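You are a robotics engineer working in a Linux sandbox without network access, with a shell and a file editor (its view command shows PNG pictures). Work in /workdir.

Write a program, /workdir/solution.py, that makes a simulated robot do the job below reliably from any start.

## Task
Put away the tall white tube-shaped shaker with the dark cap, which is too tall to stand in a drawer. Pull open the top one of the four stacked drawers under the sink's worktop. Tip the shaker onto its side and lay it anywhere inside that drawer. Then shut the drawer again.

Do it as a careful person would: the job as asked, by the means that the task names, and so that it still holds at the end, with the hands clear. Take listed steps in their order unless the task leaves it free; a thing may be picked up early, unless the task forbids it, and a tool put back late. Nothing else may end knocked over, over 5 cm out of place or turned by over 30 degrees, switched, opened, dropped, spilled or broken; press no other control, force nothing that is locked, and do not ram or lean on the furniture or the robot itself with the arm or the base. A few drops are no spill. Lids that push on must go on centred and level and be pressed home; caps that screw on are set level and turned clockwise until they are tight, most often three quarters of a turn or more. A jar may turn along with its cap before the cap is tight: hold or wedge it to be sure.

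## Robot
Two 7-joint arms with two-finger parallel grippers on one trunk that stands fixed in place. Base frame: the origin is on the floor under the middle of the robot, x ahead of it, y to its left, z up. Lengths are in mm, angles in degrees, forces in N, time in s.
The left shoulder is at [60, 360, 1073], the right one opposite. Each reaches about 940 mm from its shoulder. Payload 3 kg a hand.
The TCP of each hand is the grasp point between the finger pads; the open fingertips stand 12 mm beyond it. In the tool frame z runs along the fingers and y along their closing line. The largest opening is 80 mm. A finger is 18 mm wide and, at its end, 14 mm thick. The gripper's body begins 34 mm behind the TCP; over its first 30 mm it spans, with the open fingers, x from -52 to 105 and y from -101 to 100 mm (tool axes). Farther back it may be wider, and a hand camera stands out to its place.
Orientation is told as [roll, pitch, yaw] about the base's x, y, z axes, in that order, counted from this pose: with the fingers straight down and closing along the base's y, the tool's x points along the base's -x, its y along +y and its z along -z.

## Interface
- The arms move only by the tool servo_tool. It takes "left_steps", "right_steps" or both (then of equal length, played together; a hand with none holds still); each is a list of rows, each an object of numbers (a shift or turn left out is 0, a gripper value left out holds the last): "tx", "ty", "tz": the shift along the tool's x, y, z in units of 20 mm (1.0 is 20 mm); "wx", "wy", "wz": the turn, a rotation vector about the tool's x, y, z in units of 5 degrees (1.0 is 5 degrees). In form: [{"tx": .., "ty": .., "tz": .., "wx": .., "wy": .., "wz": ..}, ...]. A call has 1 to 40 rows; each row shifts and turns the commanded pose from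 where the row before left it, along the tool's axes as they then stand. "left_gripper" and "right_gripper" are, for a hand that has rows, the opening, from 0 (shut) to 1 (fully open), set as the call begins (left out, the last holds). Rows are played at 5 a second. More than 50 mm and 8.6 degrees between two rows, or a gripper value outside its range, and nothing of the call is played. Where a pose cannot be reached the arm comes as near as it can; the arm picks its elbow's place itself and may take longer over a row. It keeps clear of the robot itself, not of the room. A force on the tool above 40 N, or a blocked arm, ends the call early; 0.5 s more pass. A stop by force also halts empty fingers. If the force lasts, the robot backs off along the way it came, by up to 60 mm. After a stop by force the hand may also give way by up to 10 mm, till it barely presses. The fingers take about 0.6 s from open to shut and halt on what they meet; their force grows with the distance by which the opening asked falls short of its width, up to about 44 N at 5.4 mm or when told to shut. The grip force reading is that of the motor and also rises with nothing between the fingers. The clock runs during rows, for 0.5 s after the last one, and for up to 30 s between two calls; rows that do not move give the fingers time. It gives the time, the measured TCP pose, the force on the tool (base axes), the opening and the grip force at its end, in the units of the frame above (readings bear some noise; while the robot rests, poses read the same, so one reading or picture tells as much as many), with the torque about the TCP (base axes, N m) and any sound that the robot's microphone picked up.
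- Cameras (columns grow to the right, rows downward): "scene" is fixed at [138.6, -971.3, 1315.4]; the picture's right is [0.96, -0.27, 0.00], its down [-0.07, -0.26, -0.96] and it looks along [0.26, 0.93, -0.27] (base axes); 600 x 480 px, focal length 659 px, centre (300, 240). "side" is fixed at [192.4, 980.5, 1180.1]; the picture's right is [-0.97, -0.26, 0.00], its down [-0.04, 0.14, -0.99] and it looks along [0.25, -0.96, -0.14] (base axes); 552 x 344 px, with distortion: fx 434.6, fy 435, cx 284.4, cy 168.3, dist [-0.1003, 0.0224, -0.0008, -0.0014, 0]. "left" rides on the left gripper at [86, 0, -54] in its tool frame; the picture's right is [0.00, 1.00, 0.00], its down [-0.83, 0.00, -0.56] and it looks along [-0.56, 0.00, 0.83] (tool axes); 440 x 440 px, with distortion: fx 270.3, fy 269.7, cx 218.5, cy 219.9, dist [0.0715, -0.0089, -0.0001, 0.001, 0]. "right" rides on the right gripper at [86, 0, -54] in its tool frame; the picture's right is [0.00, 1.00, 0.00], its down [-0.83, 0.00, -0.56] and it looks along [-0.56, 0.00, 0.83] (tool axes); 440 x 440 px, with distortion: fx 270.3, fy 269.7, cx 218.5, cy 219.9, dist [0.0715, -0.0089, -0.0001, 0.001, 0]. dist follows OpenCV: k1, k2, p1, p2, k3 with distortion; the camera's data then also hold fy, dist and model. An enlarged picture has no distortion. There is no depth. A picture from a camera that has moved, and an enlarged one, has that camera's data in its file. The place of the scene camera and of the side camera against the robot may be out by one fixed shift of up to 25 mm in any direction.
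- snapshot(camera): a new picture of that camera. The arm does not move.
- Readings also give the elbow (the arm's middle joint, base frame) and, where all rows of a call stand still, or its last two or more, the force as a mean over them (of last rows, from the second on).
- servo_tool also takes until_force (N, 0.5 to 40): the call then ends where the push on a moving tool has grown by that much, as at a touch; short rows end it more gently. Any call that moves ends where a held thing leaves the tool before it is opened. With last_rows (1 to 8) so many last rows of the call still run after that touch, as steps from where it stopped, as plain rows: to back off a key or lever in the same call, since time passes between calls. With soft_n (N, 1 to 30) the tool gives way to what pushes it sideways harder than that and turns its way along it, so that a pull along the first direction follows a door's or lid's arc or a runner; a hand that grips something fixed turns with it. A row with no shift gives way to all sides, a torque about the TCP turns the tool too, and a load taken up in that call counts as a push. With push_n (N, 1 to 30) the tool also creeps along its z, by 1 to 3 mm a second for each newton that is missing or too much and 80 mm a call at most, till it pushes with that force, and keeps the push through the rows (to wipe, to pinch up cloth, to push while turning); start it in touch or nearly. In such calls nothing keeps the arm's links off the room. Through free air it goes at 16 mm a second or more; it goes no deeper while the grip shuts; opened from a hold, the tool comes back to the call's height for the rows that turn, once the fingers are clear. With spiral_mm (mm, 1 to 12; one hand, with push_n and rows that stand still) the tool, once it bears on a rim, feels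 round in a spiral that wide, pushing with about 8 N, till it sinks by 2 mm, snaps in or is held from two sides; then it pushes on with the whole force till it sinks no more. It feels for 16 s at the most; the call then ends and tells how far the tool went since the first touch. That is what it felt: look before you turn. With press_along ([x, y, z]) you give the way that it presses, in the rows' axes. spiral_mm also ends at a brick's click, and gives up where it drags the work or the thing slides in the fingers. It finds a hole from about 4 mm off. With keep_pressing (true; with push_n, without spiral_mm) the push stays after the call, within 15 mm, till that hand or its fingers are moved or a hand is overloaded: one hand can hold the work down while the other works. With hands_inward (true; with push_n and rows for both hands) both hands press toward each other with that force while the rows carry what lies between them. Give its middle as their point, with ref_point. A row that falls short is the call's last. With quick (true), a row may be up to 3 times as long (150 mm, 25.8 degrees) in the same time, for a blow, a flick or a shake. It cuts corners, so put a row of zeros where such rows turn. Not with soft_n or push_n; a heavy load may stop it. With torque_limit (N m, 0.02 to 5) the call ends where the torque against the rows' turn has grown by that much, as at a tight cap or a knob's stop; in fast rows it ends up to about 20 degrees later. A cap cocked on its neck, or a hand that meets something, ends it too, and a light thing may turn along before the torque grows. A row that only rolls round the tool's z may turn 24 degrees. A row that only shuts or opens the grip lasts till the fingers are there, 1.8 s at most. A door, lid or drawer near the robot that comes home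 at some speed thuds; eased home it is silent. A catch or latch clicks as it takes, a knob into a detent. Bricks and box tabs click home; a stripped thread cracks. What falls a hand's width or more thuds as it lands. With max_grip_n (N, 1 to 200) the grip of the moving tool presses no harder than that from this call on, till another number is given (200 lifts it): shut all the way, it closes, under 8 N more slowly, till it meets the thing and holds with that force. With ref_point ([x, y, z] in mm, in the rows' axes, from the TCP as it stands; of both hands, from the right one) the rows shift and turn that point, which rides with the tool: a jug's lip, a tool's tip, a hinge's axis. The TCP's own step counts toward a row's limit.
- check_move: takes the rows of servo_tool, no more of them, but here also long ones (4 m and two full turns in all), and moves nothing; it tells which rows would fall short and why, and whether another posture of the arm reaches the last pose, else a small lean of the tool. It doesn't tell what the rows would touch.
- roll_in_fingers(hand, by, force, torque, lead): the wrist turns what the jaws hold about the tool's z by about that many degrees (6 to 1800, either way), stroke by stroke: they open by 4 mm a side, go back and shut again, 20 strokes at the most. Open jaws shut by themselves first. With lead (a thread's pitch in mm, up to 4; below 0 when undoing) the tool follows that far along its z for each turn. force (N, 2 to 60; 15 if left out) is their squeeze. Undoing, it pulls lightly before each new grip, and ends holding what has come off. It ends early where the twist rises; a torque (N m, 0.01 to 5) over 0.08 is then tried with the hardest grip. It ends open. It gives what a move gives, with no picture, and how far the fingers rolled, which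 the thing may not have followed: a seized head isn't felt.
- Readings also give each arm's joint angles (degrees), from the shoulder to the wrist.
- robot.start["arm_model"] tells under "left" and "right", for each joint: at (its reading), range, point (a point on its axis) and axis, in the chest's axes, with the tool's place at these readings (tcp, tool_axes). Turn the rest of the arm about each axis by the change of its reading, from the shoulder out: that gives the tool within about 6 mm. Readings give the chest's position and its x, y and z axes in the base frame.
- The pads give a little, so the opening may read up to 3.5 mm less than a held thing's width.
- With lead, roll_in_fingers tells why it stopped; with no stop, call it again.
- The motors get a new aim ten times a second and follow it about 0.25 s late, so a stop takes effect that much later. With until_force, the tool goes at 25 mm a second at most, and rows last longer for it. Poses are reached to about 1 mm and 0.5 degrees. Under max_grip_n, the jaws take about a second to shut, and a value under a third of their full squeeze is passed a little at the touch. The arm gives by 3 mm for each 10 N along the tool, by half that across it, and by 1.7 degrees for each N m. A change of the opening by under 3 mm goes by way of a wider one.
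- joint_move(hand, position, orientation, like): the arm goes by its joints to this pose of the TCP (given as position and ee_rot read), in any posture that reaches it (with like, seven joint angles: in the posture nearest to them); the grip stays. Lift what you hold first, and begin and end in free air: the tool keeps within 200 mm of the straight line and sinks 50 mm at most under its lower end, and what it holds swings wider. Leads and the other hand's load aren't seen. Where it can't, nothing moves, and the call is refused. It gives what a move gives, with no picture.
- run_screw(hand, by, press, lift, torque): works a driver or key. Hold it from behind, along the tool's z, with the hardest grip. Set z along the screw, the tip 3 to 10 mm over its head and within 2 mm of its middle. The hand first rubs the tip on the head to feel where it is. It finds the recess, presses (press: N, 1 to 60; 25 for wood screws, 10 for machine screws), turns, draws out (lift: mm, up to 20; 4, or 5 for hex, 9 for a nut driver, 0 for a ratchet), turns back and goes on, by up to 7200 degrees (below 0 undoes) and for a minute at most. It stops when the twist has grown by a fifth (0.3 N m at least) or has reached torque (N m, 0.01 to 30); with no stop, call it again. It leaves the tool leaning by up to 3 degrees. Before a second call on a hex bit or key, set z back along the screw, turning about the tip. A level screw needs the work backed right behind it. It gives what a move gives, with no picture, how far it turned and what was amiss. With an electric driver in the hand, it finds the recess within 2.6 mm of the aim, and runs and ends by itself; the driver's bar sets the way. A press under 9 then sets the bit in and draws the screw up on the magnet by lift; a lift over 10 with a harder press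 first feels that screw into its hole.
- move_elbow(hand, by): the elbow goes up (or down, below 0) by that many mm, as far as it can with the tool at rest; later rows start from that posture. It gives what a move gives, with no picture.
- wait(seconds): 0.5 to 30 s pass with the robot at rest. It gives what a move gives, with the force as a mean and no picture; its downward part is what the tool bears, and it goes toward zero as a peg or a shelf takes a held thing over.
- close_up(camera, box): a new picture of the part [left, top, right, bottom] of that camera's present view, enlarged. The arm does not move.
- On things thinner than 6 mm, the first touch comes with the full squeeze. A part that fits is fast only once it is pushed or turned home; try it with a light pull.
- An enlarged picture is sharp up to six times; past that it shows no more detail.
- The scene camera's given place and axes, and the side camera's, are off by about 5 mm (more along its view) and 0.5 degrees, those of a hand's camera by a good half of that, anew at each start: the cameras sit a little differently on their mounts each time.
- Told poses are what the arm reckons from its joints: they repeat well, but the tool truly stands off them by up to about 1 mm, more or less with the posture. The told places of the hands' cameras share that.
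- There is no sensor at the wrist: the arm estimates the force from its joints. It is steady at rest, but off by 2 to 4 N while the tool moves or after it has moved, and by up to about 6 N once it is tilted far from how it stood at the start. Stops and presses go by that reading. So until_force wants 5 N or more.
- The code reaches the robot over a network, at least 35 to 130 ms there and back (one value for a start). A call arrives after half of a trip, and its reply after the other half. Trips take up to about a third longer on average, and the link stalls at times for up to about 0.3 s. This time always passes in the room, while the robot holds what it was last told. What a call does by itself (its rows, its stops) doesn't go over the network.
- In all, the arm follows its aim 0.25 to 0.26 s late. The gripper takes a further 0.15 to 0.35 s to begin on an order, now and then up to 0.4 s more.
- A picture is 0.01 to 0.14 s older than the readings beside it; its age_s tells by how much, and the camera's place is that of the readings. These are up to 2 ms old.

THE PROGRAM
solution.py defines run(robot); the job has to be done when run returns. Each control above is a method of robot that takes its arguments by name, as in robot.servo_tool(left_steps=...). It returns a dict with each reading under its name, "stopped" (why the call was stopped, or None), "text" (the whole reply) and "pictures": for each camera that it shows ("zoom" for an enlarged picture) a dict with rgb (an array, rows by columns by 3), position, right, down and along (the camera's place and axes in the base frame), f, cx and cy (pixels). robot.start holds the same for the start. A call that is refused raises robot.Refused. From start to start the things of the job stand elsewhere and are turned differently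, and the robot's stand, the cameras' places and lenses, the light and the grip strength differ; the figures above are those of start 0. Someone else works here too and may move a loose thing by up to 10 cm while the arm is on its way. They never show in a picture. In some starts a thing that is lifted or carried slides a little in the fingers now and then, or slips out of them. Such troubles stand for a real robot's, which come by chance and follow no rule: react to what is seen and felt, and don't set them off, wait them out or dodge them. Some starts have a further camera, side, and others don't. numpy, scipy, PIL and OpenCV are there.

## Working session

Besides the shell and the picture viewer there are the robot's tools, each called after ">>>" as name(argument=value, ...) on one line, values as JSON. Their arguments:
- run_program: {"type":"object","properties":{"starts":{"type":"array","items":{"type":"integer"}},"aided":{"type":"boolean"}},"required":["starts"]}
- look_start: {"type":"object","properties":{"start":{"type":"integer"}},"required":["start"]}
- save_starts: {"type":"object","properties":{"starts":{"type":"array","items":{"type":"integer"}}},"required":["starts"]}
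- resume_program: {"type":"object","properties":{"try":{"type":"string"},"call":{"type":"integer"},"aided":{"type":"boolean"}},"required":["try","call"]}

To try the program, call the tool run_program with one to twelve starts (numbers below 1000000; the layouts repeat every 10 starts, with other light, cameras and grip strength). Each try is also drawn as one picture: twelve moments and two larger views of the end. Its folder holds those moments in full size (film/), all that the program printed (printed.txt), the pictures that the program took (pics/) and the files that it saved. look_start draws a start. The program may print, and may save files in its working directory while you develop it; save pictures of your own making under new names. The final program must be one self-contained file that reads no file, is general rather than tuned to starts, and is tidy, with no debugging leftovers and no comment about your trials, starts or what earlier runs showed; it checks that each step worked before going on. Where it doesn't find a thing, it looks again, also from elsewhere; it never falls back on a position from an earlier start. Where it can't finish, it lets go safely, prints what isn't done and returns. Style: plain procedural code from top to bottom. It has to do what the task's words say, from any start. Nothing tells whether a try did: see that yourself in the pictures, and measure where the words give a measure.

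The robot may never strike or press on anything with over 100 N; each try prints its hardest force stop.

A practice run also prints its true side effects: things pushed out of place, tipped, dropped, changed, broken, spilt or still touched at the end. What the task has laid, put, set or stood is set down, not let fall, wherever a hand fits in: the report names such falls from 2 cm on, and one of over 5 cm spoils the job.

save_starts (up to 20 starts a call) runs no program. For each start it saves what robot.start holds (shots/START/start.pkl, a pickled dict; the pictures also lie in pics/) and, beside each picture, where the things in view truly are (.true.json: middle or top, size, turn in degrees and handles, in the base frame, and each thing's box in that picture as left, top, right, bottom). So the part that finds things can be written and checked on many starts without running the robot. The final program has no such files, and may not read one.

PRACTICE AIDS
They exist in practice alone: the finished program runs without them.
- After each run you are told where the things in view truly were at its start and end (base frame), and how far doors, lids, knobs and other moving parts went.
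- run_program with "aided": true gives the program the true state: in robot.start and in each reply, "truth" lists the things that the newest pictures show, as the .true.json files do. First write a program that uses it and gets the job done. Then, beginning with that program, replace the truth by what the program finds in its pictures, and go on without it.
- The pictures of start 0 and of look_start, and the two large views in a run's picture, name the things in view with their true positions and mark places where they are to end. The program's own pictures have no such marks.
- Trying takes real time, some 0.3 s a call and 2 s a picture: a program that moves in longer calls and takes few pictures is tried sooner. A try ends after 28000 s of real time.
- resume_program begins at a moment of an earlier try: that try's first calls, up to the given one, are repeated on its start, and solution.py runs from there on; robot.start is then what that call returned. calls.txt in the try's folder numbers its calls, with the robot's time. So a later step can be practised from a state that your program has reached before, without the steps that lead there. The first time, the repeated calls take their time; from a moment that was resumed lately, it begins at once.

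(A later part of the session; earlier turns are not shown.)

```bash
cd /workdir && cat src/a_head.py src/b_plan.py src/c_truth.py src/d_task.py > solution.py && cat geo.py tile.py fake.py src/c_fake.py ff.sh && ls runs/005_start0 runs/005_start0/* | head -120
```

```text
import pickle,json,glob,numpy as np,cv2
def load(n):
    s=pickle.load(open(f'shots/{n}/start.pkl','rb'))
    T={}
    for f in glob.glob(f'shots/{n}/pics/*.true.json'):
        for o in json.load(open(f))['things']: T[o['name']]=o
    return s,T
def frame(T):
    d=T['top sink unit drawer']; u=-np.array(d['axis'],float); u/=np.linalg.norm(u)
    R=np.array([u,np.cross([0,0,1],u),[0,0,1]]).T
    o=np.array(d['handles'][0]); o[2]=0
    return R,o
def project(p,P):
    d=np.asarray(P,float)-p['position']
    z=d@p['along']; x=d@p['right']/z; y=d@p['down']/z
    k=p.get('dist')
    if k is not None:
        r2=x*x+y*y; g=1+k[0]*r2+k[1]*r2*r2
        x,y=x*g+2*k[2]*x*y+k[3]*(r2+2*x*x),y*g+k[2]*(r2+2*y*y)+2*k[3]*x*y
        z=np.where(r2>2.2,-1,z)
    uv=np.stack([p['f']*x+p['cx'],p.get('fy',p['f'])*y+p['cy']],-1)
    uv[z<=0]=-1000
    return uv
def rect(p,P):
    uv=project(p,P).astype(np.float32)
    return cv2.remap(p['rgb'],uv[...,0],uv[...,1],cv2.INTER_LINEAR)
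def loadpic(f):
    j=json.load(open(f.replace('.png','.json')))
    p={k:(np.array(v) if isinstance(v,list) else v) for k,v in j.items()}
    p['rgb']=cv2.imread(f)[:,:,::-1].copy(); return p
def grid(im,a0,a1,b0,b1,st=100):
    # columns a from a0 to a1, rows b from b0 to b1
    h,w=im.shape[:2]; im=im.copy()
    for a in range(int(np.ceil(min(a0,a1)/st))*st,int(max(a0,a1))+1,st):
        x=int(round((a-a0)/(a1-a0)*(w-1))); im[::4,x]=(0,255,0); cv2.putText(im,str(a),(x+1,10),0,0.35,(255,0,255))
    for b in range(int(np.ceil(min(b0,b1)/st))*st,int(max(b0,b1))+1,st):
        y=int(round((b-b0)/(b1-b0)*(h-1))); im[y,::4]=(0,255,0); cv2.putText(im,str(b),(1,y-1),0,0.35,(255,0,255))
    return im
import sys,cv2,numpy as np
# tile.py out cols height files...
out,cols,h=sys.argv[1],int(sys.argv[2]),int(sys.argv[3])
ims=[]
for f in sys.argv[4:]:
    im=cv2.imread(f); im=cv2.resize(im,(int(im.shape[1]*h/im.shape[0]),h),interpolation=cv2.INTER_AREA if im.shape[0]>h else cv2.INTER_CUBIC)
    lab='/'.join(f.replace('runs/','').replace('pics/','').split('/')[-2:]).replace('.png','')
    cv2.putText(im,lab,(3,14),0,0.45,(0,255,255),1); ims.append(im)
rows=[np.hstack(ims[i:i+cols]) for i in range(0,len(ims),cols)]
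w=max(r.shape[1] for r in rows)
cv2.imwrite(out,np.vstack([np.pad(r,((0,0),(0,w-r.shape[1]),(0,0))) for r in rows]))
"""Kinematic stand-in: tests the planning with perfect perception."""
import sys,pickle,numpy as np,types,warnings,time
warnings.simplefilter('ignore')
from scipy.spatial.transform import Rotation
src=''.join(open('src/'+f).read() for f in ('a_head.py','b_plan.py','c_fake.py','d_task.py'))
S=types.ModuleType('S'); exec(compile(src,'S','exec'),S.__dict__)
class Fake:
    class Refused(Exception): pass
    def __init__(s,n,world):
        s.start=pickle.load(open(f'shots/{n}/start.pkl','rb')); s.w=world
        s.arms={h:S.read_arm(s.start,h) for h in S.HANDS}
        s.real={h:{**a,'low':np.array(s.start['arm_model'][h]['range'])[:,0]*1.,'high':np.array(s.start['arm_model'][h]['range'])[:,1]*1.} for h,a in s.arms.items()}
        s.q={h:np.array(s.start[h+'_joint angles']) for h in S.HANDS}; s.gap={h:80. for h in S.HANDS}; s.t=0; s.miss=0; s.travel=0
    def pose(s,h):
        p,R=S.forward(s.arms[h],s.q[h][None]); return p[0],R[0]
    def read(s,stopped=None):
        r={'stopped':stopped,'time':s.t,'text':''}
        for h in S.HANDS:
            p,R=s.pose(h); r[h+'_position']=p.tolist(); r[h+'_ee_rot']=Rotation.from_matrix(R@S.TOOL_DOWN).as_euler('xyz',degrees=True).tolist()
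            r[h+'_joint angles']=s.q[h].tolist(); r[h+'_finger_gap']=s.gap[h]; r[h+'_ft_force']=[0,0,0]; r[h+'_moment']=[0,0,0]
        return r
    def joint_move(s,hand,position,orientation,like):
        s.t+=1.4; s.travel+=np.abs(s.q[hand]-like).max(); s.q[hand]=np.array(like); return s.read()
    def wait(s,seconds): return s.read()
    def check_move(s,**k): return {'text':'all rows can be reached','stopped':None}
    def servo_tool(s,**k):
        h='left' if 'left_steps' in k else 'right'; p,R=s.pose(h)
        if h+'_gripper' in k:
            g=80*k[h+'_gripper']; s.gap[h]=g if g>0 else (34.2 if abs(p[2]-796)<5 else 51.)
        for row in k[h+'_steps']:
            pn=p+R@[20*row.get(a,0) for a in('tx','ty','tz')]; R=R@Rotation.from_rotvec([5*row.get(a,0) for a in('wx','wy','wz')],degrees=True).as_matrix()
            stop=False
            if 'until_force' in k:
                u=S.to_unit(s.w,pn)[0]
                if s.gap[h]==34.2 and u>2: pn=pn-(u-2)*S.inward(s.w); stop=True
                if s.gap[h]==51 and pn[2]<787.5: pn[2]=787.5; stop=True
            p=pn; q,m=S.solve(s.real[h],p,R,s.q[h][None],6); s.q[h]=q[0]; s.miss=max(s.miss,m[0]); s.t+=.2
            if stop: return s.read('the force on the tool changed by as much as was asked')
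        return s.read()
def world(knob,yaw,sh,jar):
    w={'origin':np.array([*knob,0.]),'heading':float(yaw)}
    w['shaker']=(S.from_unit(w,*sh,910),S.UP); w['jar']=None if jar is None else S.from_unit(w,*jar,910); return w
L=[((594,-29),0,(137,146),(206,-14)),((644,-178),0,(262,205),(306,-100)),((688,506),45,(54,-58),(190,-200)),((494,-129),0,(362,342),(394,-101)),((544,-179),0,(345,249),(365,-101)),
((688,506),45,(260,148),(200,-150)),((844,-129),0,(54,153),(250,-100)),((544,-178),0,(211,325),(206,92)),((541,-87),-45,(244,170),(206,40)),((694,-128),0,(204,301),(206,-65))]
def rnd(seed):
    r=np.random.default_rng(seed)
    while True:
        yaw=r.choice([0,0,0,45,-45,20,-20]); u=r.choice(np.arange(444,900,50)); v=r.choice(np.arange(-329,400,50))
        knob=S.turn(S.UP,float(yaw))[:2,:2]@[u,-v]
        sh=(r.uniform(50,400),r.uniform(-150,380)); jar=(r.uniform(150,420),r.uniform(-220,200))
        w=world(knob,yaw,sh,jar)
        d=lambda p:min(np.hypot(p[0]-60,p[1]-y) for y in(360,-360))
        corners=S.to_unit(w,np.array([[160,490,0],[160,-490,0.]]))
        if d(w['shaker'][0])<912 and d(knob)<830 and np.hypot(*np.subtract(sh,jar))>120 and S.widest_opening(w)>=250 and all((c[0]<-60 or c[1]<-380) for c in corners): return (tuple(knob.round()),yaw,tuple(np.round(sh)),tuple(np.round(jar)))
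if __name__=='__main__':
    verbose='-v' in sys.argv
    for n in [int(a) for a in sys.argv[1:] if a!='-v']:
        spec=L[n] if n<10 else rnd(n); f=Fake(n%20,world(*spec)); S.LOG.clear(); S.WORLD.update(f.w); S.WORLD['laid']=None; t=time.time(); err=''
        S.print=lambda *a:S.LOG.append(('PRINT',)+a)
        try: S.run(f)
        except S.Trouble as e: err='TROUBLE '+str(e)
        print(n,np.hstack(spec).astype(int),'cpu %.0f t %.0f miss %.1f'%(time.time()-t,f.t,f.miss),[(l[1].split()[-1],l[2],l[3][1][0],round(float(l[3][0])))+(() if l[5] else ('noroute',)) for l in S.LOG if l[0]=='plan' and 'view' not in l[1]],[l[1:] for l in S.LOG if l[0]=='PRINT'],err)
        if verbose:
            for l in S.LOG:
                if l[0]!='leg': print('    ',*l)

np.set_printoptions(precision=1, suppress=True, linewidth=200)
LOG=[]; WORLD={}
def log(*a): LOG.append(a)
def truth_log(job): pass
def find_unit(job):
    job.update({k:WORLD[k] for k in ('origin','heading','shaker','jar')})
def survey(job): pass
def find_knob(job,hand): pass
def find_shaker_near(job,hand): pass
def find_in_hand(job,hand): pass
export OMP_NUM_THREADS=1; a=(); b=(); i=0; for n in "$@"; do if ((i++%2)); then a+=($n); else b+=($n); fi; done
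python3 fake.py ${a[@]} > /tmp/a & python3 fake.py ${b[@]} > /tmp/b; wait; cat /tmp/a /tmp/b | tr -d "'" | sort -n | sed 's/  */ /g; s/knob, /k/g; s/shaker, /s/g; s/drawer, /d/g; s/, / /g; s/miss 0.0//'
runs/005_start0/01_survey_left.pkl
runs/005_start0/02_survey_right.pkl
runs/005_start0/03_knob_right.pkl
runs/005_start0/04_survey_left.pkl
runs/005_start0/05_survey_right.pkl
runs/005_start0/06_near_left.pkl
runs/005_start0/07_near_left.pkl
runs/005_start0/08_near_left.pkl
runs/005_start0/09_log_left.pkl
runs/005_start0/10_log_right.pkl
runs/005_start0/11_log_left.pkl
runs/005_start0/12_log_right.pkl
runs/005_start0/13_log_left.pkl
runs/005_start0/14_log_right.pkl
runs/005_start0/15_survey_left.pkl
runs/005_start0/16_survey_right.pkl
runs/005_start0/17_knob_right.pkl
runs/005_start0/18_survey_left.pkl
runs/005_start0/19_survey_right.pkl
runs/005_start0/calls.txt
runs/005_start0/film.png
runs/005_start0/printed.txt
runs/005_start0/solution.py

runs/005_start0:
01_survey_left.pkl
02_survey_right.pkl
03_knob_right.pkl
04_survey_left.pkl
05_survey_right.pkl
06_near_left.pkl
07_near_left.pkl
08_near_left.pkl
09_log_left.pkl
10_log_right.pkl
11_log_left.pkl
12_log_right.pkl
13_log_left.pkl
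14_log_right.pkl
15_survey_left.pkl
16_survey_right.pkl
17_knob_right.pkl
18_survey_left.pkl
19_survey_right.pkl
calls.txt
film
film.png
pics
printed.txt
solution.py

runs/005_start0/film:
00_0s.png
01_12s.png
02_23s.png
03_29s.png
04_41s.png
05_51s.png
06_63s.png
07_78s.png
08_91s.png
09_97s.png
10_109s.png
11_120s.png

runs/005_start0/pics:
000_left.json
000_left.png
000_right.json
000_right.png
000_scene.json
000_scene.png
000_side.json
000_side.png
006_left.json
006_left.png
007_right.json
007_right.png
015_right.json
015_right.png
033_left.json
033_left.png
034_right.json
034_right.png
039_left.json
039_left.png
041_left.json
041_left.png
044_left.json
044_left.png
054_left.json
054_left.png
055_right.json
055_right.png
058_left.json
058_left.png
059_right.json
059_right.png
063_left.json
063_left.png
064_right.json
064_right.png
067_left.json
067_left.png
068_right.json
068_right.png
074_right.json
074_right.png
093_left.json
093_left.png
094_right.json
094_right.png
```

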